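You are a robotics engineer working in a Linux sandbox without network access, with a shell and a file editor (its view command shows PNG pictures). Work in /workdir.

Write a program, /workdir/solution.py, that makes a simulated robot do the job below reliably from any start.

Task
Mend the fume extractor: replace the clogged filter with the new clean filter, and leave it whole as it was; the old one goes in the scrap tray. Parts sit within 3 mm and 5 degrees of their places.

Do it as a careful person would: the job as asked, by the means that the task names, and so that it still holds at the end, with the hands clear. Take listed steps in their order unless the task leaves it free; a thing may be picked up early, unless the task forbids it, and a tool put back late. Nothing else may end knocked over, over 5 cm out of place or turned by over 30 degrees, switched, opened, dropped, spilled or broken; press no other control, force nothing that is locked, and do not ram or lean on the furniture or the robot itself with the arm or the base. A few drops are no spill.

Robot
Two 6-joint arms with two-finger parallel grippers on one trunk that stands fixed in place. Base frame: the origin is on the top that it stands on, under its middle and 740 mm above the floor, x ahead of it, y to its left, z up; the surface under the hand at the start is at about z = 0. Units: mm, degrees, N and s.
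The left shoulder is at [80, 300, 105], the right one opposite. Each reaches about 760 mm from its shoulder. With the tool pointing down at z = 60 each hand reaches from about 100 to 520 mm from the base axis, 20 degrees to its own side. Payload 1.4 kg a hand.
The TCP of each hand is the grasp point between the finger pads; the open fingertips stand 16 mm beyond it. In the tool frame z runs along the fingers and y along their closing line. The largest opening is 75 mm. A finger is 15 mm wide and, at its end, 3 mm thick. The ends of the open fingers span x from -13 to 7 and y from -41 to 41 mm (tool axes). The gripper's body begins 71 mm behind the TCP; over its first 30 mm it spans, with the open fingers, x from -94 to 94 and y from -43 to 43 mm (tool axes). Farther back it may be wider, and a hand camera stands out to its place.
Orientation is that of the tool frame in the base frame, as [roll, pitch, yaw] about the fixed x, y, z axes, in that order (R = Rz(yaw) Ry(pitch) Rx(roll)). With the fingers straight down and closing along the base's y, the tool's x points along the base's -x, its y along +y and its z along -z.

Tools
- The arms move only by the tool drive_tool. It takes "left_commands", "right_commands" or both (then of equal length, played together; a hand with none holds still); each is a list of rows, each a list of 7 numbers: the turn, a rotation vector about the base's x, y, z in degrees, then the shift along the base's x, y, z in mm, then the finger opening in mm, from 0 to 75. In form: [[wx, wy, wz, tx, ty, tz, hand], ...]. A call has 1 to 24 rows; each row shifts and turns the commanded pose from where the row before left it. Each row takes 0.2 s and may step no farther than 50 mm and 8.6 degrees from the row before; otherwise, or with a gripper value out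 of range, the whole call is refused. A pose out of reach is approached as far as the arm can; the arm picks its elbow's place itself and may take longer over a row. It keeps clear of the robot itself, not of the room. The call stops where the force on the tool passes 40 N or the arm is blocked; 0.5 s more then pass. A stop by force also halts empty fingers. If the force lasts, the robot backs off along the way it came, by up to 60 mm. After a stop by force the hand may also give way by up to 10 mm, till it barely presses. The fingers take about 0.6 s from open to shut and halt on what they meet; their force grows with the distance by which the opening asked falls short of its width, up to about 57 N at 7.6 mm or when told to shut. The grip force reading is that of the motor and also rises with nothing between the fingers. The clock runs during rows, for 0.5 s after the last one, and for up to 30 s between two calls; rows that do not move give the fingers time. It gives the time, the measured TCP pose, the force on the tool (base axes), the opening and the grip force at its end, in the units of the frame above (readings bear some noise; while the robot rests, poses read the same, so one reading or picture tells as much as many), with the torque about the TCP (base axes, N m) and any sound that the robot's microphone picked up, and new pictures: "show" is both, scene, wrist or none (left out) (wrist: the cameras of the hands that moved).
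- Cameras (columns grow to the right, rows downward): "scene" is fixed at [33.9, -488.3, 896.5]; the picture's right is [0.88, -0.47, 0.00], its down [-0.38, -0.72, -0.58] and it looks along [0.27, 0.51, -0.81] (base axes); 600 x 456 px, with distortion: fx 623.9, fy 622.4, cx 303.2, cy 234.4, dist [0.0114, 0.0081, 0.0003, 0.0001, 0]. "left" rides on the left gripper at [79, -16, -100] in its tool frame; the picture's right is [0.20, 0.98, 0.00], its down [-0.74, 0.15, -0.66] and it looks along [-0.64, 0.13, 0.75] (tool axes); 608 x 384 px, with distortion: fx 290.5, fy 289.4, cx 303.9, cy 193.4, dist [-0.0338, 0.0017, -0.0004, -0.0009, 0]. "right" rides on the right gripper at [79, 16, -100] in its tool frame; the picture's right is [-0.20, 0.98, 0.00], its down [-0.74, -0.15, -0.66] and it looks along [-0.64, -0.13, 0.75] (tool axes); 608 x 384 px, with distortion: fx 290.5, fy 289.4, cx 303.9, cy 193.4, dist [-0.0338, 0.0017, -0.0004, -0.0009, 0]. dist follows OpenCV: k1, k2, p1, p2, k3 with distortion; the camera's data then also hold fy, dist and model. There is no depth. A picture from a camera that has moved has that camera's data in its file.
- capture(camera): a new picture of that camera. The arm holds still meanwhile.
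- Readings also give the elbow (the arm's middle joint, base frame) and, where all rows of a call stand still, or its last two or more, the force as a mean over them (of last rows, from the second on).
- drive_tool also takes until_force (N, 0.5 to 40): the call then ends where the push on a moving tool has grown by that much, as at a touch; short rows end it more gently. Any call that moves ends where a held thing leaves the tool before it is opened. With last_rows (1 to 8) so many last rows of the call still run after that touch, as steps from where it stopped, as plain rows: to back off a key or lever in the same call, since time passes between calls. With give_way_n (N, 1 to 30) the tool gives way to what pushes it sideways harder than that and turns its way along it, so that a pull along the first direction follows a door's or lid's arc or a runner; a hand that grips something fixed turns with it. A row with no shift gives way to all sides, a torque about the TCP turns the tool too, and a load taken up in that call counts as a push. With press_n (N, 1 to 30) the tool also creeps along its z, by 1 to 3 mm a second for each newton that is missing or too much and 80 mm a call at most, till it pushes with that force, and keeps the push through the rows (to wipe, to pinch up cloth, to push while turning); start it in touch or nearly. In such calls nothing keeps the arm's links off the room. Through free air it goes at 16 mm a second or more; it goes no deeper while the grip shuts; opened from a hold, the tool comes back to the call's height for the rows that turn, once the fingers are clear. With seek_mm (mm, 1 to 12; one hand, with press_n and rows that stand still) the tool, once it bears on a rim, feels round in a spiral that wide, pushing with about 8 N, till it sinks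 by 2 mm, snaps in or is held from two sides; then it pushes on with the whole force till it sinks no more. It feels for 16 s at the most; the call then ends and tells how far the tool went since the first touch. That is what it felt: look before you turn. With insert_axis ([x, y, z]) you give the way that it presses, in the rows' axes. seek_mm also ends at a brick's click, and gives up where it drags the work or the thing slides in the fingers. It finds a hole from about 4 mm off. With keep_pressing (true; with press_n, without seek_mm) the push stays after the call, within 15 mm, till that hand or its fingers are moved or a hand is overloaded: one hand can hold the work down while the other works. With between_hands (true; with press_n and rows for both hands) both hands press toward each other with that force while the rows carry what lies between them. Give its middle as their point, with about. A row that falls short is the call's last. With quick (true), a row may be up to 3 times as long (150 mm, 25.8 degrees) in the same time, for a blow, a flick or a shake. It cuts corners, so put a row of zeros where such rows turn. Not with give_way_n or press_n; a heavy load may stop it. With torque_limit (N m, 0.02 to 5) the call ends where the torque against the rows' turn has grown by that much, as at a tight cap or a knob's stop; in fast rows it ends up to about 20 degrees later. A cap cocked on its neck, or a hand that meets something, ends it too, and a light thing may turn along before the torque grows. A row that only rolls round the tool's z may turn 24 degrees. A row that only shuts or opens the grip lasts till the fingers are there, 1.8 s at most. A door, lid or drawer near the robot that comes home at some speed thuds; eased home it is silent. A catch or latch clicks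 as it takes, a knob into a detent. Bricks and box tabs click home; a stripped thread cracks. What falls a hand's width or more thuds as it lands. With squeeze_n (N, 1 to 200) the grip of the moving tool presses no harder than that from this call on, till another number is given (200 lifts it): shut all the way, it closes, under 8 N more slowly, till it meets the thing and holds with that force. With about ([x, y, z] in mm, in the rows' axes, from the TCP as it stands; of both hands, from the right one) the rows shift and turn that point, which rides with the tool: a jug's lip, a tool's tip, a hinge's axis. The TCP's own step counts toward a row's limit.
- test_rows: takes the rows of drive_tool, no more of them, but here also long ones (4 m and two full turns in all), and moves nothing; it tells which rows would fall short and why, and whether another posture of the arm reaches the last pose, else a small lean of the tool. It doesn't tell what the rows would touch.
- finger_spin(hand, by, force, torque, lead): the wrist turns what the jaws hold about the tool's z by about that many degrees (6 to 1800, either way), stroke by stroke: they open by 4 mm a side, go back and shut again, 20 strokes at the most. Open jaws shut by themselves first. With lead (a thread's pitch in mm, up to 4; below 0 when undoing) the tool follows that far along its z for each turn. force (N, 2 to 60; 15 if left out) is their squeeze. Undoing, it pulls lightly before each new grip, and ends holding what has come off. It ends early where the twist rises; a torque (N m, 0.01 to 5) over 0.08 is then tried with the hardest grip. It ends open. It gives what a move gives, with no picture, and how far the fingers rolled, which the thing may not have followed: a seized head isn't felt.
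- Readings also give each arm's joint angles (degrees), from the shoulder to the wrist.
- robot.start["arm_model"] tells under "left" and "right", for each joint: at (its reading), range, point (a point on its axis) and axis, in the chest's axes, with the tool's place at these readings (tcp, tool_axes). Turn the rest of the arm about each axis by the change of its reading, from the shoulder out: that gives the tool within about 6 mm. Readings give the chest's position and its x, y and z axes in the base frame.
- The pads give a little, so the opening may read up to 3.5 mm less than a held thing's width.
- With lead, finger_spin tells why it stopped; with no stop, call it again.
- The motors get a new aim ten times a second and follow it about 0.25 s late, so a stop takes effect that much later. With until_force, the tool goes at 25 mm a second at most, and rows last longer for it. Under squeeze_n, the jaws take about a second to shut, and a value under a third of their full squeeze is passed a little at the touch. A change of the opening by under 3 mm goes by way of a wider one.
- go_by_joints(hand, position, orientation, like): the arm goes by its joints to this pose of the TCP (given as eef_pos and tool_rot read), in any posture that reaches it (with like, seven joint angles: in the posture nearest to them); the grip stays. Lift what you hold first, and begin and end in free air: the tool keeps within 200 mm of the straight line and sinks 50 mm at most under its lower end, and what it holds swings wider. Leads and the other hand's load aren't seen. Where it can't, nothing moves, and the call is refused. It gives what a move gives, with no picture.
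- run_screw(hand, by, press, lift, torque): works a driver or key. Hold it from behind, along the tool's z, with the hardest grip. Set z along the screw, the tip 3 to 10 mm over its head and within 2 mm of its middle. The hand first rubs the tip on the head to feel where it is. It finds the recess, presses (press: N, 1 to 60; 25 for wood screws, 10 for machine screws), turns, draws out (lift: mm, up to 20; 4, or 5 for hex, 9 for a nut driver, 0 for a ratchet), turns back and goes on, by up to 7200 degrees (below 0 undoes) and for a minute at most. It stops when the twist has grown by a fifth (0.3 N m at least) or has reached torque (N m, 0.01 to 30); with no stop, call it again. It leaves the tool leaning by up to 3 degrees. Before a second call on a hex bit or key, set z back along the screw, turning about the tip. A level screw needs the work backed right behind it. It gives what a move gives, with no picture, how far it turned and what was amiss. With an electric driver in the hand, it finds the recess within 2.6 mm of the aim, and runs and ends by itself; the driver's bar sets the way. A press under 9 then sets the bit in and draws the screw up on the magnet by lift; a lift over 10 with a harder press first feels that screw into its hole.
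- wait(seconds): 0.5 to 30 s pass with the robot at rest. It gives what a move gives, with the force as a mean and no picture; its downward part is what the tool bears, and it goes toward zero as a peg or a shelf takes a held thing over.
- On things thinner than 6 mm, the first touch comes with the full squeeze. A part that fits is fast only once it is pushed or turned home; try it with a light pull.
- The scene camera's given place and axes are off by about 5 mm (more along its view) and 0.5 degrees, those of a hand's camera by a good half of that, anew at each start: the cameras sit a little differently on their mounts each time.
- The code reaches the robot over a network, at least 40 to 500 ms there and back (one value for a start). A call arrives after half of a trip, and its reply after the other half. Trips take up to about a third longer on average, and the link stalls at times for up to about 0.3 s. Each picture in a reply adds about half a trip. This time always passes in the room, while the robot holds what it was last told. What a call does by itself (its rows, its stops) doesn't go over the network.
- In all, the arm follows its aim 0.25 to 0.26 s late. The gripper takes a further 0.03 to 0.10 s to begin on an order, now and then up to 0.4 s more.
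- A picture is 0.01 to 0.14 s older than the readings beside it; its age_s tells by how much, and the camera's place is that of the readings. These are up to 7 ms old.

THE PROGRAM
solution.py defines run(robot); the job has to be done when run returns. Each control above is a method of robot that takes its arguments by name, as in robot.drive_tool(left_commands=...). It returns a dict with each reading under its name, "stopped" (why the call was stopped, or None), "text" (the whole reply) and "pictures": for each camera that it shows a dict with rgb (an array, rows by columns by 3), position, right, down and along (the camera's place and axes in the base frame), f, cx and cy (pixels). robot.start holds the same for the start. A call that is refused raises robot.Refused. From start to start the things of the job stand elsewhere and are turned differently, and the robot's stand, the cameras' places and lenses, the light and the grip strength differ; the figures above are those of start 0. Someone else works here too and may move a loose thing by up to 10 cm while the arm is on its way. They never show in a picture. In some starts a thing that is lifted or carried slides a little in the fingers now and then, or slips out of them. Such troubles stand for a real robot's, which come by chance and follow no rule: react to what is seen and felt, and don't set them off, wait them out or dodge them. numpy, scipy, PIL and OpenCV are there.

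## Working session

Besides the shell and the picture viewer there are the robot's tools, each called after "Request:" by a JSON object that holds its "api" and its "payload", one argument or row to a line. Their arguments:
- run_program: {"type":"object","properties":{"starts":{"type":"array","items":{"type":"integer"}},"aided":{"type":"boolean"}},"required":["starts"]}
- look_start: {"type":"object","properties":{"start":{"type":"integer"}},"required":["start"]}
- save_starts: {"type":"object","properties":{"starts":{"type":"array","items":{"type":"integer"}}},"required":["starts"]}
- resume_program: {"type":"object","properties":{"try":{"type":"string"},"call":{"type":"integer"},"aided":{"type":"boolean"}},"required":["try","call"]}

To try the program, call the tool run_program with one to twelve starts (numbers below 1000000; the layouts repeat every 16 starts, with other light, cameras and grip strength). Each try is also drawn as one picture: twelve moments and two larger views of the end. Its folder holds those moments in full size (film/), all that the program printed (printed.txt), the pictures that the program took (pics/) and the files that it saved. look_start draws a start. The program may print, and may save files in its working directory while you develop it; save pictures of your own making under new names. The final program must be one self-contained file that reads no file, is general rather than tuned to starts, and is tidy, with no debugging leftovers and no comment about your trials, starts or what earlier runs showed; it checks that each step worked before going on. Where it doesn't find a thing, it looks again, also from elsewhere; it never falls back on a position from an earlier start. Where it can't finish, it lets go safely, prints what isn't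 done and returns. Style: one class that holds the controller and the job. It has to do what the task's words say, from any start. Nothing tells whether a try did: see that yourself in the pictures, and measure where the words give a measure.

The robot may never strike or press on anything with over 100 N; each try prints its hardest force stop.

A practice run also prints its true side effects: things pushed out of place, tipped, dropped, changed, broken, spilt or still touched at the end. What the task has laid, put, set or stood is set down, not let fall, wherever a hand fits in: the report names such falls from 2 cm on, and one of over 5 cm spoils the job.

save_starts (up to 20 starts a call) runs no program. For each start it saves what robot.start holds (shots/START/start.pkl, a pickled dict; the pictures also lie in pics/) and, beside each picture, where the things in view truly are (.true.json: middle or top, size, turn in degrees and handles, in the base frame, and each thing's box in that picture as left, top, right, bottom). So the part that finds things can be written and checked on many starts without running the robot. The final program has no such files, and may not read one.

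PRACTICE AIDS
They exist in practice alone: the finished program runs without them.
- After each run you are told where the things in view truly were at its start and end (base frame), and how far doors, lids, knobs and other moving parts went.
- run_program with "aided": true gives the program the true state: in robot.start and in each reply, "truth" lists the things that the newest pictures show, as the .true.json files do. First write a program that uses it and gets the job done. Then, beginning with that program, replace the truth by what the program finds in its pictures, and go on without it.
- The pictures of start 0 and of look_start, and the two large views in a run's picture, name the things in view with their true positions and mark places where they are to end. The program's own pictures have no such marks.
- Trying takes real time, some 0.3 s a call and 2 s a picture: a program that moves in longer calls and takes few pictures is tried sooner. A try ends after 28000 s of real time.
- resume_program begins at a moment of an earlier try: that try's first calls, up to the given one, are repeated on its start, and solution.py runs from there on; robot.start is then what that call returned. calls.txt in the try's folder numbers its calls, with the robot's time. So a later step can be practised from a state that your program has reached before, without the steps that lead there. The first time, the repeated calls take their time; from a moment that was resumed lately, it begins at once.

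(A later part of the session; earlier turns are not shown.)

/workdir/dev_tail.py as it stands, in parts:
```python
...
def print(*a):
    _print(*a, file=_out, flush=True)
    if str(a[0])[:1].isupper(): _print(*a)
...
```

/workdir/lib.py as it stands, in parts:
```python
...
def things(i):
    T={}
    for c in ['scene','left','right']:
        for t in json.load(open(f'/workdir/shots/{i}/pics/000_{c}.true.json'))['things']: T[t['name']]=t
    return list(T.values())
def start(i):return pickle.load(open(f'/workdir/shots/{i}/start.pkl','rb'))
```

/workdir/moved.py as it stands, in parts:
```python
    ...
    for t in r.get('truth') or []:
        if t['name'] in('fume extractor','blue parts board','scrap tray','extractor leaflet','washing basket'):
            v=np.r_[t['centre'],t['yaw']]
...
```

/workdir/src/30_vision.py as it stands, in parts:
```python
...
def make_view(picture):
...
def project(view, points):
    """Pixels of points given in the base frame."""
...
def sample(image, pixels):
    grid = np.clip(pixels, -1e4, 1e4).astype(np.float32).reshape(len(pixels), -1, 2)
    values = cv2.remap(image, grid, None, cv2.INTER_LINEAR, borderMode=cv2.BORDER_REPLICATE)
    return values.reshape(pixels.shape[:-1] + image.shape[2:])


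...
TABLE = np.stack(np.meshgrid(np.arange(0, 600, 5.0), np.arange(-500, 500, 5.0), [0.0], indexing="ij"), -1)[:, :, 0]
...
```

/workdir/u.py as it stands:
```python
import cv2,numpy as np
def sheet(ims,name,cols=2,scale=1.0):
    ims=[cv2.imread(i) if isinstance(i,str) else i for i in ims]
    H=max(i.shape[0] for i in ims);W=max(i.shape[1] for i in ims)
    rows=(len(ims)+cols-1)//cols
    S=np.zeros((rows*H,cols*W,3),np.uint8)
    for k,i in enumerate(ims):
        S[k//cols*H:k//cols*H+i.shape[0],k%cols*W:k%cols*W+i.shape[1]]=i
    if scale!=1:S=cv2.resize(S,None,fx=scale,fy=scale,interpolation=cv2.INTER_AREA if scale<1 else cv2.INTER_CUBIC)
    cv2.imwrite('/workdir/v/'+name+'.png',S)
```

```bash
cd /workdir && cat src/30_vision.py
```

```text
# ---------------------------------------------------------------- pictures

NEUTRAL = 0.4  # the support at which an edge point speaks neither for nor against a pose
DOUBT = 0.6  # what a pose loses for lying one spread off the guess


def channels(rgb):
    """Lightness, tealness and warmth on a log scale, so that shade changes only the first."""
    r, g, b = np.moveaxis(np.log(rgb.astype(np.float32) + 15), -1, 0)
    return np.stack([(r + g + b) / 3, g - r - 1.3 * np.maximum(b - g - 0.15, 0), (r - b) / 2], -1)


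def make_view(picture):
    axes = Rotation.from_matrix(np.array([picture["right"], picture["down"], picture["along"]]).T)
    rgb = np.asarray(picture["rgb"])
    return SimpleNamespace(
        frame=pose(picture["position"], axes.as_matrix()), rgb=rgb,
        focal=np.array([picture["f"], picture.get("fy", picture["f"])]),
        centre=np.array([picture["cx"], picture["cy"]]), dist=picture.get("dist", np.zeros(5)),
        image=channels(cv2.GaussianBlur(rgb.astype(np.float32), (0, 0), 0.6)),
        open=np.pad(np.ones(np.subtract(rgb.shape[:2], 6), np.uint8), 3))


def project(view, points):
    """Pixels of points given in the base frame."""
    local = (points - view.frame[:3, 3]) @ view.frame[:3, :3]
    depth = np.maximum(local[..., 2], 1)
    x, y = local[..., 0] / depth, local[..., 1] / depth
    r = np.minimum(x * x + y * y, 3)
    k1, k2, p1, p2, k3 = view.dist
    gain = 1 + r * (k1 + r * (k2 + r * k3))
    bent = np.stack([x * gain + 2 * p1 * x * y + p2 * (r + 2 * x * x),
                     y * gain + 2 * p2 * x * y + p1 * (r + 2 * y * y)], -1)
    return bent * view.focal + view.centre


def sample(image, pixels):
    grid = np.clip(pixels, -1e4, 1e4).astype(np.float32).reshape(len(pixels), -1, 2)
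    values = cv2.remap(image, grid, None, cv2.INTER_LINEAR, borderMode=cv2.BORDER_REPLICATE)
    return values.reshape(pixels.shape[:-1] + image.shape[2:])


def mask_out(view, points, margin=3):
    """Shut out the part of the picture that these points span."""
    hull = cv2.convexHull(np.rint(project(view, points).clip(-5e3, 5e3)).astype(np.int32))
    cv2.fillConvexPoly(view.open, hull, 0)
    cv2.polylines(view.open, [hull], True, 0, 2 * margin)


def mask_hand(view, tool, opening):
    mask_out(view, apply(tool, [(6, y, z) for y in (-62, 62) for z in (-60, -95)]))
    for side in (-1, 1):
        sections = finger_sections(opening, side)
        for pair in zip(sections, sections[1:]):
            mask_out(view, apply(tool, np.vstack(pair)))


def mask_arm(view, joints, tool):
    """Shut out an arm that stands in the picture, from its joints and its tool."""
    ball = 48 * unit(np.vstack([np.eye(3), -np.eye(3), corners(1, 1), corners(1, -1)]))
    chain = np.vstack([joints, apply(tool, (0, 0, -75))])
    for a, b in zip(chain, chain[1:]):
        mask_out(view, np.vstack([a + ball, b + ball]), 1)
    mask_out(view, apply(tool, np.vstack([corners((12, 44), 16), corners((40, 55), -75) - (40, 0, 0)])), 1)
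    mask_out(view, apply(tool, np.vstack([corners(12, -100), corners(18, -100) + (82, 0, 0)])), 1)


def without(view, part, frame):
    """The same view with a part shut out."""
    rest = SimpleNamespace(**{**vars(view), "open": view.open.copy()})
    low = part.solids[:, 0, 2].min()
    mask_out(rest, apply(frame, np.vstack([corners(part.half, low), corners(part.half, part.deck)])), 1)
    return rest


def hidden(points, eye, thing, frame):
    """Which points the thing at `frame` hides from the eye."""
    back = inv(frame)
    start = apply(back, points)[:, None]
    ray = apply(back, eye) - start
    ray[np.abs(ray) < 1e-6] = 1e-6
    a, b = (thing.solids[:, 0] + 0.2 - start) / ray, (thing.solids[:, 1] - 0.2 - start) / ray
    return (np.maximum(np.minimum(a, b).max(2), 0) < np.maximum(a, b).min(2)).any(1)


def edge_points(view, thing, frame, covers=(), masked_too=False):
    """The thing's edge points in sight: pixels, directions, contrasts and their motion per pose change."""
    eye, axes = view.frame[:3, 3], frame[:3, :3].T
    points = apply(frame, thing.point)
    sight = unit(eye - points)
    inward = thing.inward @ axes
    contrast = np.where(((sight * inward).sum(1) < -0.12)[:, None], thing.crease, thing.outline)
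    keep = ((sight * (thing.normal @ axes)).sum(1) > 0.12) & contrast.any(1)
    pixel = project(view, points)
    keep &= (np.abs(pixel / view.centre - 1) < 1.15).all(1) if masked_too else sample(view.open, pixel) > 0
    for other, place in [(thing, frame), *covers]:
        keep[keep] = ~hidden(points[keep], eye, other, place)
    points, inward, pixel = points[keep], inward[keep], pixel[keep]
    along = unit(project(view, points + thing.along[keep] @ axes) - pixel)
    across = along[:, ::-1] * (1, -1)
    across *= np.sign(((project(view, points + inward) - pixel) * across).sum(1))[:, None]
    shift = np.stack([((project(view, points + e) - pixel) * across).sum(1) for e in np.eye(3)], 1)
    turn = np.radians(np.cross(points - apply(frame, UP * thing.deck), shift))
    return SimpleNamespace(pixel=pixel, along=along, across=across, contrast=contrast[keep], motion=np.hstack([shift, turn]))


def responses(view, edges, reach):
    """In half-pixel steps across each edge point: edge strength from 0 to 1, slope, and what is in sight."""
    steps = np.arange(-2 * reach - 1, 2 * reach + 2) / 2
    line = edges.pixel[:, None] + steps[:, None] * edges.across[:, None]
    profile = sum(sample(view.image, line + k * edges.along[:, None]) for k in (-2, -1, 0, 1, 2)) / 5
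    slope = profile[:, 2:] - profile[:, :-2]
    slope = (np.concatenate([slope, -slope], 2).clip(0) * edges.contrast[:, None]).max(2)
    seen = sample(view.open, line[:, 1:-1]) > 0
    peak = slope >= ndimage.maximum_filter1d(slope, 3, axis=1)
    return seen * peak * slope ** 2 / (slope ** 2 + 0.035 ** 2), slope, seen


def nudged(thing, frame, change):
    """The frame after a shift and a turn about the middle of the thing's deck."""
    pivot = apply(frame, UP * thing.deck)
    return pose(pivot + change[:3], rot(change[3:])) @ pose(-pivot) @ frame


def change_between(thing, start, end):
    deck = UP * thing.deck
    return np.r_[apply(end, deck) - apply(start, deck), rotvec(end @ inv(start))]


def spread_out(strength, width):
    """Let each edge also count, more weakly, up to `width` pixels away."""
    offsets = np.arange(-2 * width, 2 * width + 1) / (2 * width + 1)
    return ndimage.grey_dilation(strength, structure=-offsets[None] ** 2, mode="constant")


def rough_fits(view, thing, guess, spread, covers, count=5):
    """The most promising poses from a random search that narrows down round the guess."""
    edges = edge_points(view, thing, guess, covers, masked_too=True)
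    if len(edges.pixel) < 12:
        return []
    reach = int(np.clip(2.5 * np.median(norm(edges.motion * spread, axis=1)), 4, 70))
    strength, _, seen = responses(view, edges, reach)
    random = np.random.default_rng(0)
    per_pixel = np.minimum(1 / np.sqrt((edges.motion ** 2).mean(0) + 1e-6), spread / 2)
    rows = np.arange(len(strength))
    trials = random.normal(size=(5000, 6)) * spread
    for width in (max(reach // 8, 3), 3, 2):
        cells = np.rint(2 * (trials @ edges.motion.T + reach)).astype(int).clip(0, 4 * reach)
        gain = np.maximum(spread_out(strength, width), ~seen * NEUTRAL)
        scores = gain[rows, cells].sum(1) - DOUBT * ((trials / spread) ** 2).sum(1)
        ranked, leaders = trials[np.argsort(-scores)[:600]], []
        while len(ranked) and len(leaders) < 20:
            leaders.append(ranked[0])
            ranked = ranked[np.sqrt((((ranked - ranked[0]) @ edges.motion.T) ** 2).mean(1)) > width * 0.7]
        trials = np.repeat(leaders, 150, 0)
        trials += random.normal(size=trials.shape) * per_pixel * width * 0.4 * random.random((len(trials), 1)) ** 0.3
    return [nudged(thing, guess, change) for change in leaders[:count]]


def polish(view, thing, frame, guess, spread, covers):
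    """Least squares on the nearest edges; returns the pose with its support and uncertainty."""
    for reach in (4, 3, 2, 2):
        edges = edge_points(view, thing, frame, covers)
        if len(edges.pixel) < 12:
            return None
        strength, slope, _ = responses(view, edges, reach)
        steps = np.arange(-2 * reach, 2 * reach + 1) / 2
        rows = np.arange(len(slope))
        best = (strength * np.exp(-(steps / reach) ** 2))[:, 1:-1].argmax(1) + 1
        a, b, c = (slope[rows, best + k] for k in (-1, 0, 1))
        offset = steps[best] + (0.25 * (a - c) / np.minimum(a - 2 * b + c, -1e-6)).clip(-0.3, 0.3)
        prior, drift = np.diag(1 / spread ** 2), change_between(thing, guess, frame)
        change = np.zeros(6)
        for _ in range(5):
            support = strength[rows, best] / (1 + ((offset - edges.motion @ change) / (0.5 * reach)) ** 2) ** 2
            weighted = edges.motion.T * support * 0.5
            information = weighted @ edges.motion + prior
            change = np.linalg.solve(information, weighted @ offset - prior @ drift)
        frame = nudged(thing, frame, change)
    excess = ((change_between(thing, guess, frame) / spread) ** 2).sum()
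    return SimpleNamespace(frame=frame, support=support.mean(), points=len(rows),
                           score=(support - NEUTRAL).sum() - DOUBT * excess,
                           error=np.sqrt(np.diag(inv(information))), edges=edges,
                           residual=offset - edges.motion @ change, each=support)


def fit(view, thing, guess, spread, covers=()):
    """The best pose near the guess; `spread` is its doubt in mm along and degrees about x, y, z."""
    spread = np.asarray(spread, float)
    return best_of(polish(view, thing, start, guess, spread, covers)
                   for start in [guess, *rough_fits(view, thing, guess, spread, covers)])


TABLE_DEPTH = 500  # the leaflet, with its drawings of the same things, stands farther back
TABLE = np.stack(np.meshgrid(np.arange(0, 600, 5.0), np.arange(-500, 500, 5.0), [0.0], indexing="ij"), -1)[:, :, 0]


def wood_colour(view):
    """The table top's colour in this picture."""
    pixels = project(view, TABLE[20:95:2, 15:-15:2])
    light, teal, warm = colours = sample(view.image, pixels)[sample(view.open, pixels) > 0].T
    wooden = (light > 4.2) & (np.abs(teal + 0.22) < 0.17) & (np.abs(warm - 0.3) < 0.17)
    return np.median(colours[:, wooden], 1) if wooden.sum() > 50 else np.array([4.9, -0.2, 0.26])


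def likeness(view, colour):
    """For each pixel, how like this colour it is, from 0 to 1."""
    middle, tolerance = colour
    distance = (((view.image - wood_colour(view) - middle) / tolerance) ** 2).sum(-1)
    return (view.open / (1 + distance ** 3)).astype(np.float32)


def search(view, thing, height, spread, covers=()):
    """Look all over the table for a thing that stands at about this height."""
    match = likeness(view, thing.colour)

    def patch_score(frames):
        inside, outside = (sample(match, project(view, apply(frames, points))).mean(-1)
                           for points in (thing.inside, thing.outside))
        return inside - outside

    cells = TABLE[16:102:2, 6:-6:2].reshape(-1, 3) + UP * height
    cells = cells[np.argsort(-patch_score(pose(cells)))[:250]]
    frames = flat(cells[:, None], np.arange(0, 180, 10.0)).reshape(-1, 4, 4)
    scores = patch_score(frames)
    fits = []
    for _ in range(4):
        best = scores.argmax()
        if scores[best] < 0.15:
            break
        fits += [fit(view, thing, frames[best] @ flat((0, 0, 0), turn), spread, covers) for turn in (0, 90)]
        scores[norm(frames[:, :3, 3] - frames[best, :3, 3], axis=1) < 25] = 0
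    return best_of(found for found in fits if found and found.support > 0.53 and found.score > 12
                   and found.frame[0, 3] < TABLE_DEPTH and coloured(view, thing, found.frame, match))


def coloured(view, thing, frame, match):
    pixels = project(view, apply(frame, thing.inside))
    return sample(match, pixels).sum() > 0.3 * max(sample(view.open, pixels).sum(), 4)


def best_of(fits):
    """The best of the fits that can be trusted, if there is one."""
    trusted = [found for found in fits if found and found.support > 0.47 and found.score > 6]
    return max(trusted, key=lambda found: found.score, default=None)
```

```bash
cd /workdir && sed -n 1,330p src/40_job.py
```

```text
# ---------------------------------------------------------------- the job

PITCHES = (0, 8, -8, 16, -16, 24, -24)
OPENING = 36
AMPLE = 10  # degrees of joint room beyond which a posture gets no better
DETOUR = 5  # what setting a part down on the way costs, in the same measure
UNFIT = -100
JOINT_DOUBT = np.array([0.5, 0.7, 1.0, 2.2, 2.2, 1.0])

# How far a thing may lie from where it is expected: mm along and degrees about x, y, z.
IN_SCENE = (8, 8, 2, 0.5, 0.5, 6)
FIRST_SIGHT = (10, 10, 6, 2.5, 2.5, 5)
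FOLLOWED = (2.5, 2.5, 2.5, 1, 1, 1.5)
FALLEN = (14, 14, 10, 9, 9, 10)

# Where the left hand rests and where it looks from, as x, y, z and yaw; mirrored for the right.
REST = (245, 340, 165, 0)
LOOKOUTS = ((240, 170, 195, -30), (370, 230, 195, -15), (240, 190, 195, -110), (330, 90, 195, -55))


class FilterChange:
    """Drives both arms by what the cameras show, and changes the extractor's filter.

    Frames are kept in the base frame as the things truly stand. Each arm learns how far
    its joint readings are off, and the last millimetres go by its own camera.
    A step that fails raises RuntimeError and is tried again from a fresh look.
    """

    def __init__(self, robot):
        self.robot = robot
        self.reply = robot.start
        self.arms = [self.make_arm(hand, side) for hand, side in (("left", 1), ("right", -1))]
        self.place = {}
        self.lost = {thing.name for thing in (HOUSING, TRAY, CLEAN)}
        self.seated = [CLOGGED, GRILLE]
        self.scene_shift = None
        self.wood = np.zeros(TABLE.shape[:2], bool)

    def make_arm(self, hand, side):
        arm = SimpleNamespace(hand=hand, side=side, chain=make_chain(self.reply, hand), offset=np.zeros(6),
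                              doubt=np.diag(JOINT_DOUBT ** 2), opening=self.reply[hand + "_opening"],
                              load=None, held=None, resting=False)
        view, tool = make_view(self.reply["pictures"][hand]), self.reading(arm)
        fingers = fit(view, fingers_shape(arm.opening), tool, (3, 3, 3, 0.3, 0.3, 0.3))
        arm.camera = inv(fingers.frame if fingers else tool) @ view.frame
        return arm

    # ---- moving

    def reading(self, arm):
        axes = Rotation.from_euler("xyz", self.reply[arm.hand + "_tool_rot"], degrees=True)
        return pose(self.reply[arm.hand + "_eef_pos"], axes.as_matrix())

    def tool(self, arm):
        return with_offset(arm.chain, self.reading(arm), arm.offset)

    def drive(self, arm, path, stride=30, **options):
        """Move the tool through these frames, from where it is read to be; tells whether it was stopped."""
        rows, now = [], self.reading(arm)
        for aim in with_offset(arm.chain, path, -arm.offset):
            step = np.r_[rotvec(aim @ inv(now)), aim[:3, 3] - now[:3, 3]]
            count = int(max(norm(step[:3]) / 7, norm(step[3:]) / stride)) + 1
            rows += [[*(step / count).tolist(), arm.opening]] * count
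            now = aim
        return self.send(arm, rows + [[0] * 6 + [arm.opening]] * 2, **options)

    def send(self, arm, rows, **options):
        arm.resting = False
        for first in range(0, len(rows), 24):
            self.reply = self.robot.drive_tool(**{arm.hand + "_commands": rows[first:first + 24]}, **options)
            if arm.load and self.reply[arm.hand + "_opening"] < arm.load.tab - 5:
                part, arm.load = arm.load, None
                self.place[part.name] = self.tool(arm) @ arm.held
                self.lost.add(part.name)
                raise RuntimeError(f"the {part.name} slipped out of the fingers")
            if self.reply["stopped"]:
                return True
        return False

    def set_fingers(self, arm, opening):
        arm.opening = opening
        self.send(arm, [[0] * 6 + [opening]] * 4)

    def rise(self, arm, height):
        self.drive(arm, leaned(arm, np.array([raised(self.tool(arm), h) for h in (height / 2, height)])), stride=14)

    def headroom(self, arm, path):
        """How much higher each frame of the path has to be for the hand and its load to pass over all."""
        body = HAND_OUTLINE
        if arm.load:
            body = np.vstack([body, apply(arm.held, dots(arm.load.half, 0, 4))])
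        points = apply(path, body)
        floor = np.full(points.shape[:2], 55.0 if arm.load and HOUSING.name not in self.lost else 130.0)
        for thing in (HOUSING, GRILLE, CLOGGED, CLEAN):
            if thing.name in self.place and thing is not arm.load:
                frame = self.place[thing.name]
                top = apply(frame, np.vstack([corners(thing.half, thing.deck), UP * thing.top]))[:, 2].max()
                over = np.abs(apply(inv(flat(frame[:3, 3], yaw_of(frame))), points)[..., :2]).max(-1) < thing.half + 30
                floor[over] = np.maximum(floor[over], top + 17)
        return (floor - points[..., 2]).max(1)

    def travel(self, arm, end):
        """Go up, across and down to a tool frame, with the other arm out of the way."""
        upright = way_between(arm.chain, self.tool(arm), end)
        apart = np.abs(np.subtract.outer(*[np.arange(len(upright))] * 2))
        for _ in range(3):
            needed = upright[:, 2, 3] + self.headroom(arm, leaned(arm, upright)).clip(0)
            upright[:, 2, 3] = (needed - 22 * (apart - 1).clip(0)).max(1)
        if self.drive(arm, leaned(arm, np.array([*upright, end]))):
            raise RuntimeError(f"the {arm.hand} arm was stopped on its way")

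    def go_to_post(self, arm, post):
        x, y, z, yaw = post
        self.travel(arm, flat((x, y * arm.side, z), yaw * arm.side) @ pose(axes=DOWN))
        arm.resting = post == REST

    def rest(self, but=None):
        for arm in self.arms:
            if arm is not but and not arm.resting:
                self.go_to_post(arm, REST)

    # ---- seeing

    def capture(self, camera):
        return make_view(self.robot.capture(camera=camera)["pictures"][camera])

    def hand_view(self, arm):
        """A new picture from the hand's camera; brings the held part's place up to date and shuts it out."""
        view, tool = self.capture(arm.hand), self.tool(arm)
        view.frame = tool @ arm.camera
        mask_hand(view, tool, self.reply[arm.hand + "_opening"])
        if not arm.load:
            return view
        guess = tool @ arm.held
        covers = self.covers(guess)
        found = best_of(fit(view, arm.load, guess, spread, covers) for spread in ((1.5,) * 6, (5, 5, 5, 5, 5, 2)))
        if found:
            arm.held = inv(tool) @ found.frame
        return view if self.sunk(arm.load, tool @ arm.held) else without(view, arm.load, tool @ arm.held)

    def covers(self, frame):
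        """The housing, if it may hide some of a part that lies at this frame."""
        housing = self.place.get(HOUSING.name)
        return [(HOUSING, housing)] if housing is not None and norm(housing[:2, 3] - frame[:2, 3]) < 200 else []

    def sunk(self, part, frame):
        return any(norm(housing[:2, 3] - frame[:2, 3]) < 20 and frame[2, 3] + part.deck < housing[2, 3] + HOUSING.top
                   for _, housing in self.covers(frame))

    def scene_view(self):
        """A new picture from the fixed camera, with the arms shut out; notes where the table is bare."""
        view = self.capture("scene")
        if self.scene_shift is not None:
            view.frame = pose(self.scene_shift) @ view.frame
        for arm in self.arms:
            tool = self.tool(arm)
            mask_arm(view, forward(arm.chain, inverse(arm.chain, tool[None])[0])[2][0], tool)
            if arm.load:
                view = without(view, arm.load, tool @ arm.held)
        pixels = project(view, TABLE + (0 if self.scene_shift is None else self.scene_shift))
        seen = sample(view.open, pixels) > 0
        self.wood[seen] = sample(likeness(view, WOOD), pixels)[seen] > 0.25
        return view

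    def whole(self, thing):
        """The housing for a part that sits in it, else the thing itself."""
        return HOUSING if any(thing is part for part in self.seated) else thing

    def look_of(self, thing):
        """The shape that a thing shows at present, and how high that shape's frame lies over the thing's."""
        if self.seated and self.whole(thing) is HOUSING:
            top = self.seated[-1]
            return fitted(top), top.seat - (0 if thing is HOUSING else thing.seat)
        return thing, 0

    def note(self, thing, frame):
        """Keep a thing's place; the housing and the parts that sit in it go together."""
        if self.whole(thing) is not thing:
            thing, frame = HOUSING, frame @ pose(-UP * thing.seat)
        if thing.name in self.place:
            frame = turned_like(frame, self.place[thing.name], 90 if thing is HOUSING and not self.seated else 180)
        self.place[thing.name] = frame
        self.lost.discard(thing.name)
        if thing is HOUSING:
            self.place.update({part.name: frame @ pose(UP * part.seat) for part in self.seated})

    def spot(self, view, thing, spread):
        """Search a whole picture for a thing."""
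        look, lift = self.look_of(thing)
        if thing is HOUSING or thing is TRAY:
            found = search(view, look, lift, spread)
        else:
            covers = [(HOUSING, self.place[HOUSING.name])] if HOUSING.name in self.place else []
            heights = (8, 50, 88) if spread is FALLEN else (3,)
            found = best_of(search(view, look, height, spread, covers) for height in heights)
        if found:
            found.frame = found.frame @ pose(-UP * lift)
        return found

    def find(self, *things):
        """Look for those of the things whose place is not known, from ever more viewpoints."""
        tour = [(None, None), (None, REST)] + [(arm, post) for post in LOOKOUTS for arm in self.arms]
        for mover, post in tour:
            missing = [thing for thing in things if thing.name in self.lost]
            if not missing:
                return
            if post:
                self.rest(but=mover)
            if mover:
                self.go_to_post(mover, post)
            views = [(self.scene_view(), IN_SCENE)]
            views += [(self.hand_view(arm), FIRST_SIGHT) for arm in ([mover] if mover else self.arms)]
            for thing in missing:
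                found = best_of(self.spot(view, thing, spread) for view, spread in views)
                if not found and thing.name in self.place and thing is not HOUSING and thing is not TRAY:
                    found = best_of(self.spot(view, thing, FALLEN) for view, _ in views)
                if found:
                    self.note(thing, found.frame)
        for thing in things:
            if thing.name in self.lost:
                raise RuntimeError(f"the {thing.name} is nowhere to be seen")

    def follow(self, view, thing, spread=FOLLOWED):
        """Find a thing near its known place in a hand's picture."""
        look, lift = self.look_of(thing)
        guess = self.place[thing.name] @ pose(UP * lift)
        covers = self.covers(guess) if look is thing and thing is not HOUSING else []
        found = fit(view, look, guess, spread, covers)
        if found:
            found.frame = found.frame @ pose(-UP * lift)
        return found

    def confirm(self, thing, found):
        if not found:
            self.lost.add(self.whole(thing).name)
            raise RuntimeError(f"the {self.whole(thing).name} is not where it was")
        self.note(thing, found.frame)

    def sight(self, arm, thing):
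        """Bring a thing's place up to date by the hand's camera."""
        self.confirm(thing, self.follow(self.hand_view(arm), thing))

    def calibrate(self, arm, thing, height):
        """A thing that stands level at a known height shows how far the arm's joints are off."""
        before, frame = self.tool(arm), self.place[thing.name]
        _, (axes,), (points,) = forward(arm.chain, inverse(arm.chain, before[None])[0])
        middle = apply(frame, UP * thing.deck)
        effect = np.vstack([np.radians(np.cross(axes, middle - points))[:, 2], axes[:, 0], axes[:, 1]])
        miss = np.r_[height + thing.deck - middle[2], np.degrees(np.cross(frame[:3, 2], UP))[:2]]
        arm.doubt += np.diag((0.15 * JOINT_DOUBT) ** 2)
        weight = inv(effect @ arm.doubt @ effect.T + np.diag([2.0 if thing is HOUSING else 3.5, 0.4, 0.4]) ** 2)
        if miss @ weight @ miss < 12:
            gain = arm.doubt @ effect.T @ weight
            arm.offset += gain @ miss
            arm.doubt -= gain @ effect @ arm.doubt
            self.note(thing, self.tool(arm) @ inv(before) @ frame)

    # ---- planning

    def holds(self, part):
        """The ways of holding a part by its tab."""
        return [SimpleNamespace(arm=arm, grip=grip_on(part, turn, pitch), cost=0.25 * abs(pitch))
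                for arm in self.arms for turn in (0, 180) for pitch in PITCHES]

    def ease(self, hold, frames):
        """How well a hold serves at each of these frames of the part; far below zero where it does not."""
        tools = frames @ hold.grip
        room = joint_room(hold.arm, tools)
        high = frames[:, 2, 3] > 40
        if high.any():
            over_rim = pose(np.outer((HOUSING.top + 6 - frames[high, 2, 3]).clip(0), UP)) @ tools[high]
            room[high] = np.minimum(room[high], 1.5 * joint_room(hold.arm, over_rim))
        points = apply(inv(self.place[HOUSING.name]) @ tools, HAND_OUTLINE)
        across, above = np.abs(points[..., :2]).max(-1), points[..., 2] - HOUSING.top
        gap = np.maximum(np.abs(across - 59.5) - 8.5, above).min(-1)
        room = np.minimum(room, 2 * (gap - 3))
        return np.minimum(room, AMPLE) - hold.cost + UNFIT * (room < 2)

    def goals(self, part, target):
        """The frames in which a part may end in the housing or in the tray, each with its merit."""
        if target is TRAY:
            shifts = np.array([(x, y, TRAY.floor) for x in (-10, 0, 10) for y in (-22, 0, 22)])
            frames = flat(shifts[:, None], np.arange(0, 360, 90)).reshape(-1, 4, 4)
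            return self.level(TRAY) @ frames, -0.1 * norm(frames[:, :2, 3], axis=1)
        return self.level(HOUSING) @ flat(UP * part.seat, np.array([0, 180])), np.array([0, -2 * (part is GRILLE)])

    def level(self, thing):
        frame = self.place[thing.name]
        return flat(apply(frame, UP * thing.deck) * (1, 1, 0), yaw_of(frame))

    def free_spots(self, part):
        """Frames in which a part would lie on bare table, each with its merit."""
        table = TABLE + (0 if self.scene_shift is None else self.scene_shift)
        free = ndimage.binary_closing(self.wood, np.ones((2, 2)))
        for thing in (HOUSING, TRAY, GRILLE, CLOGGED, CLEAN):
            if thing.name in self.place and thing is not part:
                free &= (np.abs(apply(inv(self.level(thing)), table)[..., :2]) > thing.half).any(-1)
        space = 5 * ndimage.distance_transform_edt(free).astype(np.float32)
        frames = flat(table[26:92:4, 22:-22:4].reshape(-1, 1, 3), np.arange(0, 180, 30.0)).reshape(-1, 4, 4)
        footprint = np.vstack([dots(part.half, 0, 8), dots(part.half * 0.6, 0, 4), dots(part.half * 0.2, 0, 1)])
        margin = sample(space, (apply(frames, footprint) - table[0, 0])[..., 1::-1] / 5).min(1)
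        for arm in self.arms:
            margin[norm(frames[:, :2, 3] - arm.chain.point[0, :2], axis=1) < 170] = 0
        best = np.argsort(-margin)[:min(500, (margin > 10).sum())]
        frames = np.vstack([frames[best], frames[best] @ flat((0, 0, 0), 180)])
        return frames, np.tile(0.3 * (margin[best].clip(0, 32) - 32), 2)

    def route(self, part, target, holds):
        """The best hold, where it takes the part next, and whether that is the target.

        With no target, or one that the hold cannot reach, the part goes to a bare spot of the
        table from which it can be taken on.
        """
        def ease(ways, frames):
            return np.array([self.ease(hold, frames) for hold in ways])

        def both(a, b):
            return np.minimum(a, b) + 0.05 * np.maximum(a, b)

        def best(values, frames, final):
            hold, frame = np.unravel_index(values.argmax(), values.shape)
            return SimpleNamespace(value=values.max(), hold=holds[hold], goal=frames[frame], final=final)

        source = self.place[part.name]
        take = AMPLE if holds[0].arm.load else ease(holds, source[None])
        goals, merit = self.goals(part, target or HOUSING)
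        plans = [best(both(take, ease(holds, goals)) + merit, goals, True)] if target else []
        if not plans or plans[0].value < AMPLE - DETOUR:
            self.scene_view()
            spots, space = self.free_spots(part)
```

```bash
cd /workdir && sed -n 331,700p src/40_job.py; cat dev_tail.py
```

```text
            if len(spots):
                later = self.holds(part)
                onward = both(ease(later, spots), (ease(later, goals) + merit).max(1, keepdims=True)).max(0)
                way = sum(norm(spots[:, :2, 3] - end[:2, 3], axis=1) for end in (source, goals[0]))
                values = both(both(take, ease(holds, spots)), onward) + space - 0.004 * way - DETOUR
                plans.append(best(values, spots, not target))
        plan = max(plans, key=lambda option: option.value, default=None)
        if not plan or plan.value < UNFIT / 2:
            raise RuntimeError(f"there is no way to take the {part.name} on")
        return plan

    # ---- handling

    def arrive(self, arm, thing, end):
        """Travel to a thing and take a first close look at it."""
        expected = self.place[thing.name]
        self.travel(arm, end)
        view, whole = self.hand_view(arm), self.whole(thing)
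        self.confirm(whole, best_of([self.follow(view, whole, FIRST_SIGHT), self.spot(view, whole, FIRST_SIGHT)]))
        if whole is HOUSING:
            self.calibrate(arm, HOUSING, 0)
        elif thing is not TRAY:
            self.calibrate(arm, thing, 2)
        change = change_between(thing, expected, self.place[thing.name])
        if self.scene_shift is None:
            self.tie_scene(change[:3] * (1, 1, 0))
        if norm(change[:3]) > 35 or norm(change[3:]) > 14:
            raise RuntimeError(f"the {thing.name} has moved")

    def tie_scene(self, shift):
        """Make the fixed camera agree with the hand's on where the extractor stands."""
        self.scene_shift = shift * (norm(shift) < 35)
        for thing in (TRAY, CLEAN):
            if thing.name in self.place:
                self.place[thing.name] = pose(self.scene_shift) @ self.place[thing.name]

    def pick(self, part, hold):
        arm = hold.arm
        self.rest(but=arm)
        arm.opening = OPENING
        self.arrive(arm, part, raised(self.place[part.name], 60) @ hold.grip @ pose((22, 0, 0)))
        if self.ease(hold, self.place[part.name][None]) < UNFIT / 2:
            raise RuntimeError(f"the {part.name} needs another hold")
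        for gap in (28, 10, 0, 0, 0, 0):
            aim = self.place[part.name] @ raised(hold.grip, gap)
            self.drive(arm, leaned(arm, aim[None]), stride=12)
            self.sight(arm, part)
            now = inv(self.place[part.name]) @ self.tool(arm)
            miss = apply(now, FINGERTIP) - apply(hold.grip, FINGERTIP)
            if (np.abs(miss) < (3.5, 2, 1.8)).all() and norm(rotvec(now @ inv(hold.grip))) < 2.5:
                break
        if norm(miss) > 7:
            raise RuntimeError(f"the fingers do not get round the {part.name}'s tab")
        self.set_fingers(arm, 0)
        if abs(self.reply[arm.hand + "_opening"] - part.tab + 1) > 3:
            self.set_fingers(arm, OPENING)
            raise RuntimeError(f"the fingers did not shut on the {part.name}'s tab")
        frame = self.place[part.name]
        arm.load, arm.held = part, inv(self.tool(arm)) @ frame
        self.seated = [other for other in self.seated if other is not part]
        self.rise(arm, 20 + max(HOUSING.top - frame[2, 3], 0) * self.sunk(part, frame))
        self.hand_view(arm)

    def press_down(self, arm, aim, force=6):
        """Lower the held part toward a tool frame till it bears on something."""
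        self.drive(arm, [raised(aim, -4 * force)], stride=4, until_force=force)

    def let_go(self, arm):
        part, arm.load = arm.load, None
        self.place[part.name] = self.tool(arm) @ arm.held
        self.set_fingers(arm, OPENING)
        self.rise(arm, 45)

    def set_down(self, arm, goal):
        """Lay the held part on the level surface at this frame."""
        self.drive(arm, leaned(arm, (raised(goal, 14) @ inv(arm.held))[None]), stride=14)
        for _ in range(3):
            self.press_down(arm, goal @ inv(arm.held))
            gap = (self.tool(arm) @ arm.held)[2, 3] - goal[2, 3]
            if gap < 5:
                break
        if gap > 14:
            self.rise(arm, 25)
            raise RuntimeError(f"something lies under the {arm.load.name}")
        self.let_go(arm)

    def lay_aside(self, arm, goal):
        part = arm.load
        self.travel(arm, raised(goal, 50) @ inv(arm.held))
        self.hand_view(arm)
        self.set_down(arm, goal)
        self.sight(arm, part)

    def scrap(self, arm, goal):
        part, slot = arm.load, inv(self.level(TRAY)) @ goal
        self.arrive(arm, TRAY, raised(goal, 60) @ inv(arm.held))
        self.set_down(arm, self.level(TRAY) @ slot)
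        self.sight(arm, part)
        outline = apply(inv(self.level(TRAY)) @ self.place[part.name], corners(part.half))
        if (np.abs(outline) > (*TRAY.half, 18)).any():
            raise RuntimeError(f"the {part.name} does not lie in the tray")

    def seat(self, arm, goal):
        """Line the held part up over the housing by the camera, and lower it into its seat."""
        part, slot = arm.load, inv(self.level(HOUSING)) @ goal
        rim = HOUSING.top - part.seat

        def aim(height):
            return self.place[HOUSING.name] @ raised(slot, height) @ inv(arm.held)

        def misfit(rim_may_be_hidden=False):
            """Where the corners of the held part's foot lie, counted from their places in the seat."""
            found = self.follow(self.hand_view(arm), HOUSING)
            if found or not rim_may_be_hidden:
                self.confirm(HOUSING, found)
            foot = corners(50)
            return apply(inv(self.place[HOUSING.name] @ slot) @ self.tool(arm) @ arm.held, foot) - foot

        beside = aim(rim + 22) @ pose((0, -48 * arm.side, 0))  # from here the part does not hide the housing
        self.arrive(arm, HOUSING, beside)
        self.drive(arm, leaned(arm, aim(rim + 19)[None]), stride=16)
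        for _ in range(5):
            for gap in (10, 6, 4, 3, 3, 3):
                self.drive(arm, [aim(rim + gap)], stride=6)
                miss = misfit(gap > 3)
                if gap < 6 and np.abs(miss[:, :2]).max() < 1.5:
                    break
            for force in (6, 12, 18):
                self.press_down(arm, aim(0), force)
                height = misfit()[:, 2].max()
                if height < 2.5 and force > 6 or height > rim - 1:
                    break
            if height < max(2.5, rim - 25):
                self.let_go(arm)
                return self.check_seat(arm, part, slot)
            self.rise(arm, rim + 16 - height)
        raise RuntimeError(f"the {part.name} does not go in")

    def check_seat(self, arm, part, slot):
        view = self.hand_view(arm)
        self.confirm(part, self.follow(view, part))
        frame = self.place[part.name]
        self.confirm(HOUSING, self.follow(view if self.sunk(part, frame) else without(view, part, frame), HOUSING))
        miss = inv(self.place[HOUSING.name] @ slot) @ frame
        if norm(miss[:3, 3]) > 2.5 or norm(rotvec(miss)) > 2.5:
            raise RuntimeError(f"the {part.name} does not sit right")
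        self.seated.append(part)

    def carry(self, part, target):
        """Take the part one leg of its way; tells whether it has arrived."""
        self.find(*filter(None, (HOUSING, part, target)))
        arm = next((arm for arm in self.arms if arm.load), None)
        if not arm:
            hold = self.route(part, target, self.holds(part)).hold
            self.pick(part, hold)
            arm = hold.arm
        self.rest(but=arm)
        plan = self.route(part, target, [SimpleNamespace(arm=arm, grip=inv(arm.held), cost=0)])
        deliver = self.lay_aside if not (target and plan.final) else self.scrap if target is TRAY else self.seat
        deliver(arm, plan.goal)
        return plan.final

    def bring(self, part, target):
        """Bring a part into the housing, into the tray or, with no target, onto the table."""
        for _ in range(10):
            try:
                if self.carry(part, target):
                    return True
            except (RuntimeError, self.robot.Refused) as trouble:
                print(f"Trying again: {trouble}.")
                for arm in self.arms:
                    if not arm.load:
                        arm.opening = OPENING
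        return False

    def withdraw(self):
        """Set down whatever is still held, and take the hands clear."""
        for arm in self.arms:
            try:
                if arm.load:
                    hold = SimpleNamespace(arm=arm, grip=inv(arm.held), cost=0)
                    self.lay_aside(arm, self.route(arm.load, None, [hold]).goal)
            except (RuntimeError, self.robot.Refused):
                if arm.load:
                    self.press_down(arm, raised(self.tool(arm), -(self.tool(arm) @ arm.held)[2, 3]))
                    self.let_go(arm)
        self.rest()

    def work(self):
        steps = [("take the grille off", GRILLE, None), ("put the clogged filter in the scrap tray", CLOGGED, TRAY),
                 ("fit the clean filter", CLEAN, HOUSING), ("put the grille back", GRILLE, HOUSING)]
        try:
            self.scene_view()
            self.rest()
            self.find(HOUSING, TRAY, CLEAN)
        except (RuntimeError, self.robot.Refused) as trouble:
            print(f"Before starting: {trouble}.")
        else:
            while steps and self.bring(*steps[0][1:]):
                steps.pop(0)
        try:
            self.withdraw()
        except (RuntimeError, self.robot.Refused) as trouble:
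            steps.append((f"take the hands clear ({trouble})",))
        print("Not done: " + "; ".join(step[0] for step in steps) if steps else "The filter is changed.")


def run(robot):
    FilterChange(robot).work()


# ======== DEV LOGGING (not part of the final program)
import pickle, time, traceback
np.set_printoptions(suppress=True, precision=1, linewidth=200)
_out = open('dev.txt', 'w'); _print = print
def print(*a):
    _print(*a, file=_out, flush=True)
    if str(a[0])[:1].isupper(): _print(*a)
_TRUE = {'extractor': 'fume extractor', 'grille': 'intake grille'}
class _Proxy:
    def __init__(s, robot):
        s.r = robot; s.start = robot.start; s.Refused = robot.Refused; s.log = [('start', {}, s.pack(robot.start))]
    def pack(s, r):
        r = dict(r)
        if r.get('pictures'):
            r['pictures'] = {k: {**p, 'rgb': cv2.imencode('.png', np.asarray(p['rgb']))[1]} for k, p in r['pictures'].items()}
        return r
    def __getattr__(s, n):
        def f(**k):
            r = getattr(s.r, n)(**k); s.log.append((n, k, s.pack(r)))
            if n != 'capture':
                x = [l for l in r['text'].split('\n') if 'reach' in l or 'sound' in l or 'heard' in l or 'microphone' in l]
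                if r['stopped'] or x:
                    h = 'left' if 'left_commands' in k else 'right'
                    print('   #%d' % (len(s.log) - 1), str(r['stopped']).replace('the force on the tool changed by as much as was asked', 'touch')[:70].split(';')[0], x or '', r[h + '_wrist_force'])
            return r
        return f
def _truth(c, name):
    for t in c.robot.log[-1][2].get('truth') or []:
        if t['name'] == _TRUE.get(name, name):
            return flat([*t['centre'][:2], t['centre'][2] - t['size'][2] / 2], t['yaw'])
def _six(f):
    return ' '.join('%5.1f' % v for v in np.r_[f[:3, 3], rotvec(f)])
def _wrap(name, before=None, after=None):
    old = getattr(FilterChange, name)
    def f(c, *a, **k):
        if before: before(c, *a, **k)
        r = old(c, *a, **k)
        if after: after(c, r, *a, **k)
        return r
    setattr(FilterChange, name, f)
_n = lambda c: '#%d t%.0f' % (len(c.robot.log) - 1, c.reply['time_s'])
_last = {}
def _a_sight(c, r, thing, f):
    arm = _last['arm']; P = c.place[thing.name]; s = '  %s %s s%.2f n%d' % (_n(c), thing.name[:7], f.support if f else 0, f.points if f else 0)
    s += ' at %s tilt %.1f yaw %.1f' % (P[:3, 3], tilt_of(P), yaw_of(P))
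    T = _truth(c, thing.name)
    if arm.load:
        R = inv(P) @ c.tool(arm) @ arm.held; R = turned_like(R, np.eye(4), 90); s += ' | part ' + _six(R)
    elif hasattr(thing, 'tab'): s += ' | tip %s' % (apply(inv(P) @ c.tool(arm), FINGERTIP) - UP * thing.deck)
    print(s)
def _a_cal(c, r, arm, thing, height):
    P = c.place[thing.name]; T = _truth(c, thing.name)
    print('  cal', arm.hand, arm.offset, 'z %.1f tilt %.1f' % (P[2, 3], tilt_of(P)), '' if T is None else P[:3, 3] - T[:3, 3])
def _a_route(c, r, part, target, holds):
    g = r.hold.grip
    print(_n(c), 'route', part.name, r.hold.arm.hand, 'pitch %.0f' % np.degrees(np.arcsin(g[2, 0])), 'value %.1f' % r.value, 'goal', r.goal[:3, 3], '%.0f' % yaw_of(r.goal), r.final)
def _a_view(c, r, arm):
    _last['arm'] = arm
    if arm.load:
        if _last.get('part') is arm.load:
            d = inv(_last['held']) @ arm.held
            if norm(d[:3, 3]) > 1.2 or norm(rotvec(d)) > 1.2: print('   held changed', _six(d))
        _last['held'] = arm.held
    _last['part'] = arm.load
def _a_find(c, r, *things):
    if _last.get('miss'): print(_n(c), 'found', *['%s %s %d/%d' % (k, c.place[k][:3, 3], yaw_of(c.place[k]), tilt_of(c.place[k])) for k in _last['miss']])
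def _b_find(c, *things): _last['miss'] = [t.name for t in things if t.name in c.lost]
_wrap('confirm', None, _a_sight); _wrap('calibrate', None, _a_cal); _wrap('route', None, _a_route)
_wrap('hand_view', None, _a_view); _wrap('find', _b_find, _a_find)
_wrap('let_go', lambda c, arm: print(_n(c), 'let go', _six(c.tool(arm) @ arm.held)))
_wrap('set_fingers', None, lambda c, r, arm, o: o or print(_n(c), 'shut', c.reply[arm.hand + '_opening'], c.reply[arm.hand + '_grasp_force']))
_wrap('tie_scene', None, lambda c, r, s: print('  scene shift', s))
_run = run
def run(robot):
    p = _Proxy(robot)
    try:
        _run(p)
    except Exception:
        print(traceback.format_exc())
    finally:
        pickle.dump(p.log, open('log.pkl', 'wb'))
```

```bash
cd /workdir && cat rp.py t18.py mock.py lib.py; ls runs shots | head -80
```

```text
"""Replay a logged run offline through the current source; collects every fit for inspection."""
from lib import *
import sys
def rname(run):
    return '%03d_start%d'%run if isinstance(run,tuple) else '%03d_*'%run
def load(run):
    L=pickle.load(open(glob.glob(f'/workdir/runs/{rname(run)}/log.pkl')[0],'rb'))
    for _,_,r in L:
        for p in (r.get('pictures') or {}).values(): p['rgb']=cv2.imdecode(p['rgb'],1)
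    return L
def pics(run,calls,name='a',cols=3,scale=.9):
    L=load(run);ims=[]
    for c in calls:
        for p in (L[c][2].get('pictures') or {}).values():
            im=np.ascontiguousarray(p['rgb'][...,::-1]);cv2.putText(im,str(c),(5,20),0,.7,(0,255,255),2);ims.append(im)
    sheet(ims,name,cols,scale)
class Done(BaseException):pass
class Replay:
    class Refused(Exception):pass
    def __init__(s,L,upto): s.L=L;s.start=L[0][2];s.k=0;s.upto=upto
    def __getattr__(s,n):
        def f(**k):
            s.k+=1
            if s.k>s.upto or s.k>=len(s.L): raise Done
            if s.L[s.k][0]!=n or (n=='capture' and s.L[s.k][1]!=k): print('diverged at',s.k,n,s.L[s.k][0]);raise Done
            return s.L[s.k][2]
        return f
def replay(run,upto=10**6):
    """runs the run's own solution.py; returns {call: [(view,thing,guess,spread,covers)]} of all fits"""
    d=glob.glob(f'/workdir/runs/{rname(run)}/')[0];src=open(d+'solution.py').read().split('# ======== DEV')[0]
    G={};exec(src,G);R=Replay(load(run),upto);F={};old=G['fit']
    def fit_(view,thing,guess,spread,covers=()):
        r=old(view,thing,guess,spread,covers);F.setdefault(R.k,[]).append(SimpleNamespace(view=view,thing=thing,guess=guess,spread=spread,covers=covers,found=r));return r
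    G['fit']=fit_;G['print']=lambda *a:None
    c=G['FilterChange'](R)
    try:c.work()
    except Done:pass
    return F,c
if __name__=='__main__':
    pics(eval(sys.argv[1]),eval('list(%s)'%sys.argv[2]),cols=int(sys.argv[3]) if len(sys.argv)>3 else 3,scale=float(sys.argv[4]) if len(sys.argv)>4 else .85)
from rp import *
ims=[]
for run,upto in(((7,0),30),((7,1),66),((7,3),24),((7,5),24)):
    F,c=replay(run,upto);L=load(run)
    k=max(k for k in range(upto) if 'scene' in (L[k][2].get('pictures') or {}))
    v=make_view(L[k][2]['pictures']['scene'])
    top=sample(v.rgb,project(v,TABLE))[...,::-1].copy()
    m=top.copy();m[~c.wood]//=3;m[c.wood]=m[c.wood]*.5+np.array([0,120,0])
    ims+=[cv2.resize(np.vstack([top,m]).reshape(2,120,200,3)[j,::-1,::-1],None,fx=3,fy=3,interpolation=0) for j in(0,1)]
sheet(ims,'a',2,1)
# smoke test: perfect kinematics, start pictures only
import sys,pickle,copy
exec(open('solution.py').read())
class R:
    class Refused(Exception):pass
    def __init__(s,i): s.start=pickle.load(open(f'shots/{i}/start.pkl','rb'));s.s=dict(s.start)
    def capture(s,camera): return dict(stopped=None,text='',pictures={camera:s.start['pictures'][camera]})
    def drive_tool(s,**k):
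        for h in('left','right'):
            for r in k.get(h+'_commands',[]):
                assert norm(r[:3])<8.6 and norm(r[3:6])<50
                s.s[h+'_eef_pos']=np.add(s.s[h+'_eef_pos'],r[3:6]);s.s[h+'_tool_rot']=(Rotation.from_rotvec(r[:3],degrees=True)*Rotation.from_euler('xyz',s.s[h+'_tool_rot'],degrees=True)).as_euler('xyz',degrees=True)
        return {**s.s,'pictures':{}}
t=time.time();_run(_Proxy(R(int(sys.argv[1]))));print(time.time()-t)
import glob,pickle,json,time
for f in sorted(glob.glob('/workdir/src/*.py')): exec(compile(open(f).read(),f,'exec'))
from u import sheet
np.set_printoptions(suppress=True,precision=1,linewidth=170)
def draw(v,fits,k=1.5,gamma=.8):
    im=cv2.resize((255*(v.rgb[...,::-1]/255.)**gamma).astype(np.uint8),None,fx=k,fy=k,interpolation=cv2.INTER_CUBIC)
    m=cv2.resize(v.open,None,fx=k,fy=k,interpolation=cv2.INTER_NEAREST)==0
    im[m]=im[m]*.7+np.array([70,0,0])
    for f in fits:
        if f is None: continue
        for u,s in zip(f.edges.pixel,f.each):cv2.circle(im,tuple(((u+.5)*k-.5).round().astype(int)),1,(0,255,0) if s>.4 else (0,0,255),-1)
    return im
NAMES={'fume extractor':'HOUSING','intake grille':'GRILLE','clean filter':'CLEAN','clogged filter':'CLOGGED'}
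def truth(things,name):
    t=[t for t in things if t['name']==name]
    if not t: return None
    t=t[0];return flat([*t['centre'][:2],t['centre'][2]-t['size'][2]/2],t['yaw'])
def things(i):
    T={}
    for c in ['scene','left','right']:
        for t in json.load(open(f'/workdir/shots/{i}/pics/000_{c}.true.json'))['things']: T[t['name']]=t
    return list(T.values())
def start(i):return pickle.load(open(f'/workdir/shots/{i}/start.pkl','rb'))
runs:
002_start0
003_start2
004_start2
005_start2
006_start2
007_start0
007_start1
007_start3
007_start5

shots:
0
1
10
11
12
13
14
15
2
3
4
5
6
7
8
9
```

View /workdir/start0/pics/000_scene.png

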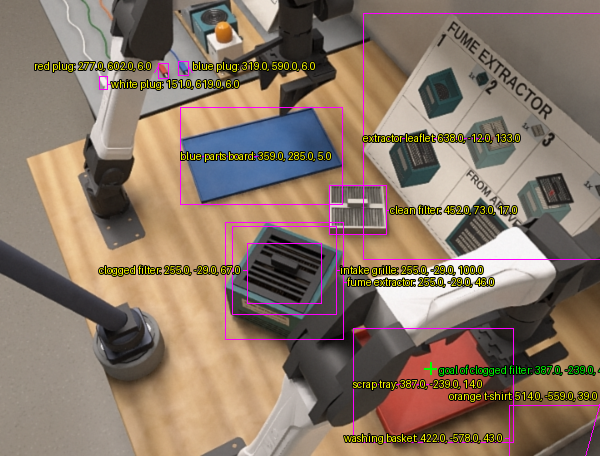

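```bash
cd /workdir && cat > t19.py <<'E'
from lib import *
ims=[]
for i in range(16):
    s=start(i);v=make_view(s['pictures']['scene'])
    T={t['name']:t for t in things(i)}
    top=sample(v.rgb,project(v,TABLE))[...,::-1].copy()
    im=cv2.resize(top[::-1,::-1],None,fx=2.4,fy=2.4,interpolation=1)
    cv2.putText(im,str(i),(5,20),0,.7,(0,255,255),2)
    ims.append(im)
    print(i,*['%s(%d,%d,%d)'%(n[:6],*T[n]['centre'][:2],T[n]['yaw']) for n in('fume extractor','clean filter','scrap tray','blue parts board') if n in T], [ (n,np.round(t['centre'][:2]).tolist()) for n,t in T.items() if abs(t['centre'][1])<450 and t['centre'][0]<600 and n not in('fume extractor','clean filter','scrap tray','blue parts board','clogged filter','intake grille')])
sheet(ims,'a',4,1)
E
python t19.py
```

```text
Traceback (most recent call last):
  File "/workdir/t19.py", line 10, in <module>
    print(i,*['%s(%d,%d,%d)'%(n[:6],*T[n]['centre'][:2],T[n]['yaw']) for n in('fume extractor','clean filter','scrap tray','blue parts board') if n in T], [ (n,np.round(t['centre'][:2]).tolist()) for n,t in T.items() if abs(t['centre'][1])<450 and t['centre'][0]<600 and n not in('fume extractor','clean filter','scrap tray','blue parts board','clogged filter','intake grille')])
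                                                                                                                                                                                                                                ~^^^^^^^^^^
KeyError: 'centre'
```

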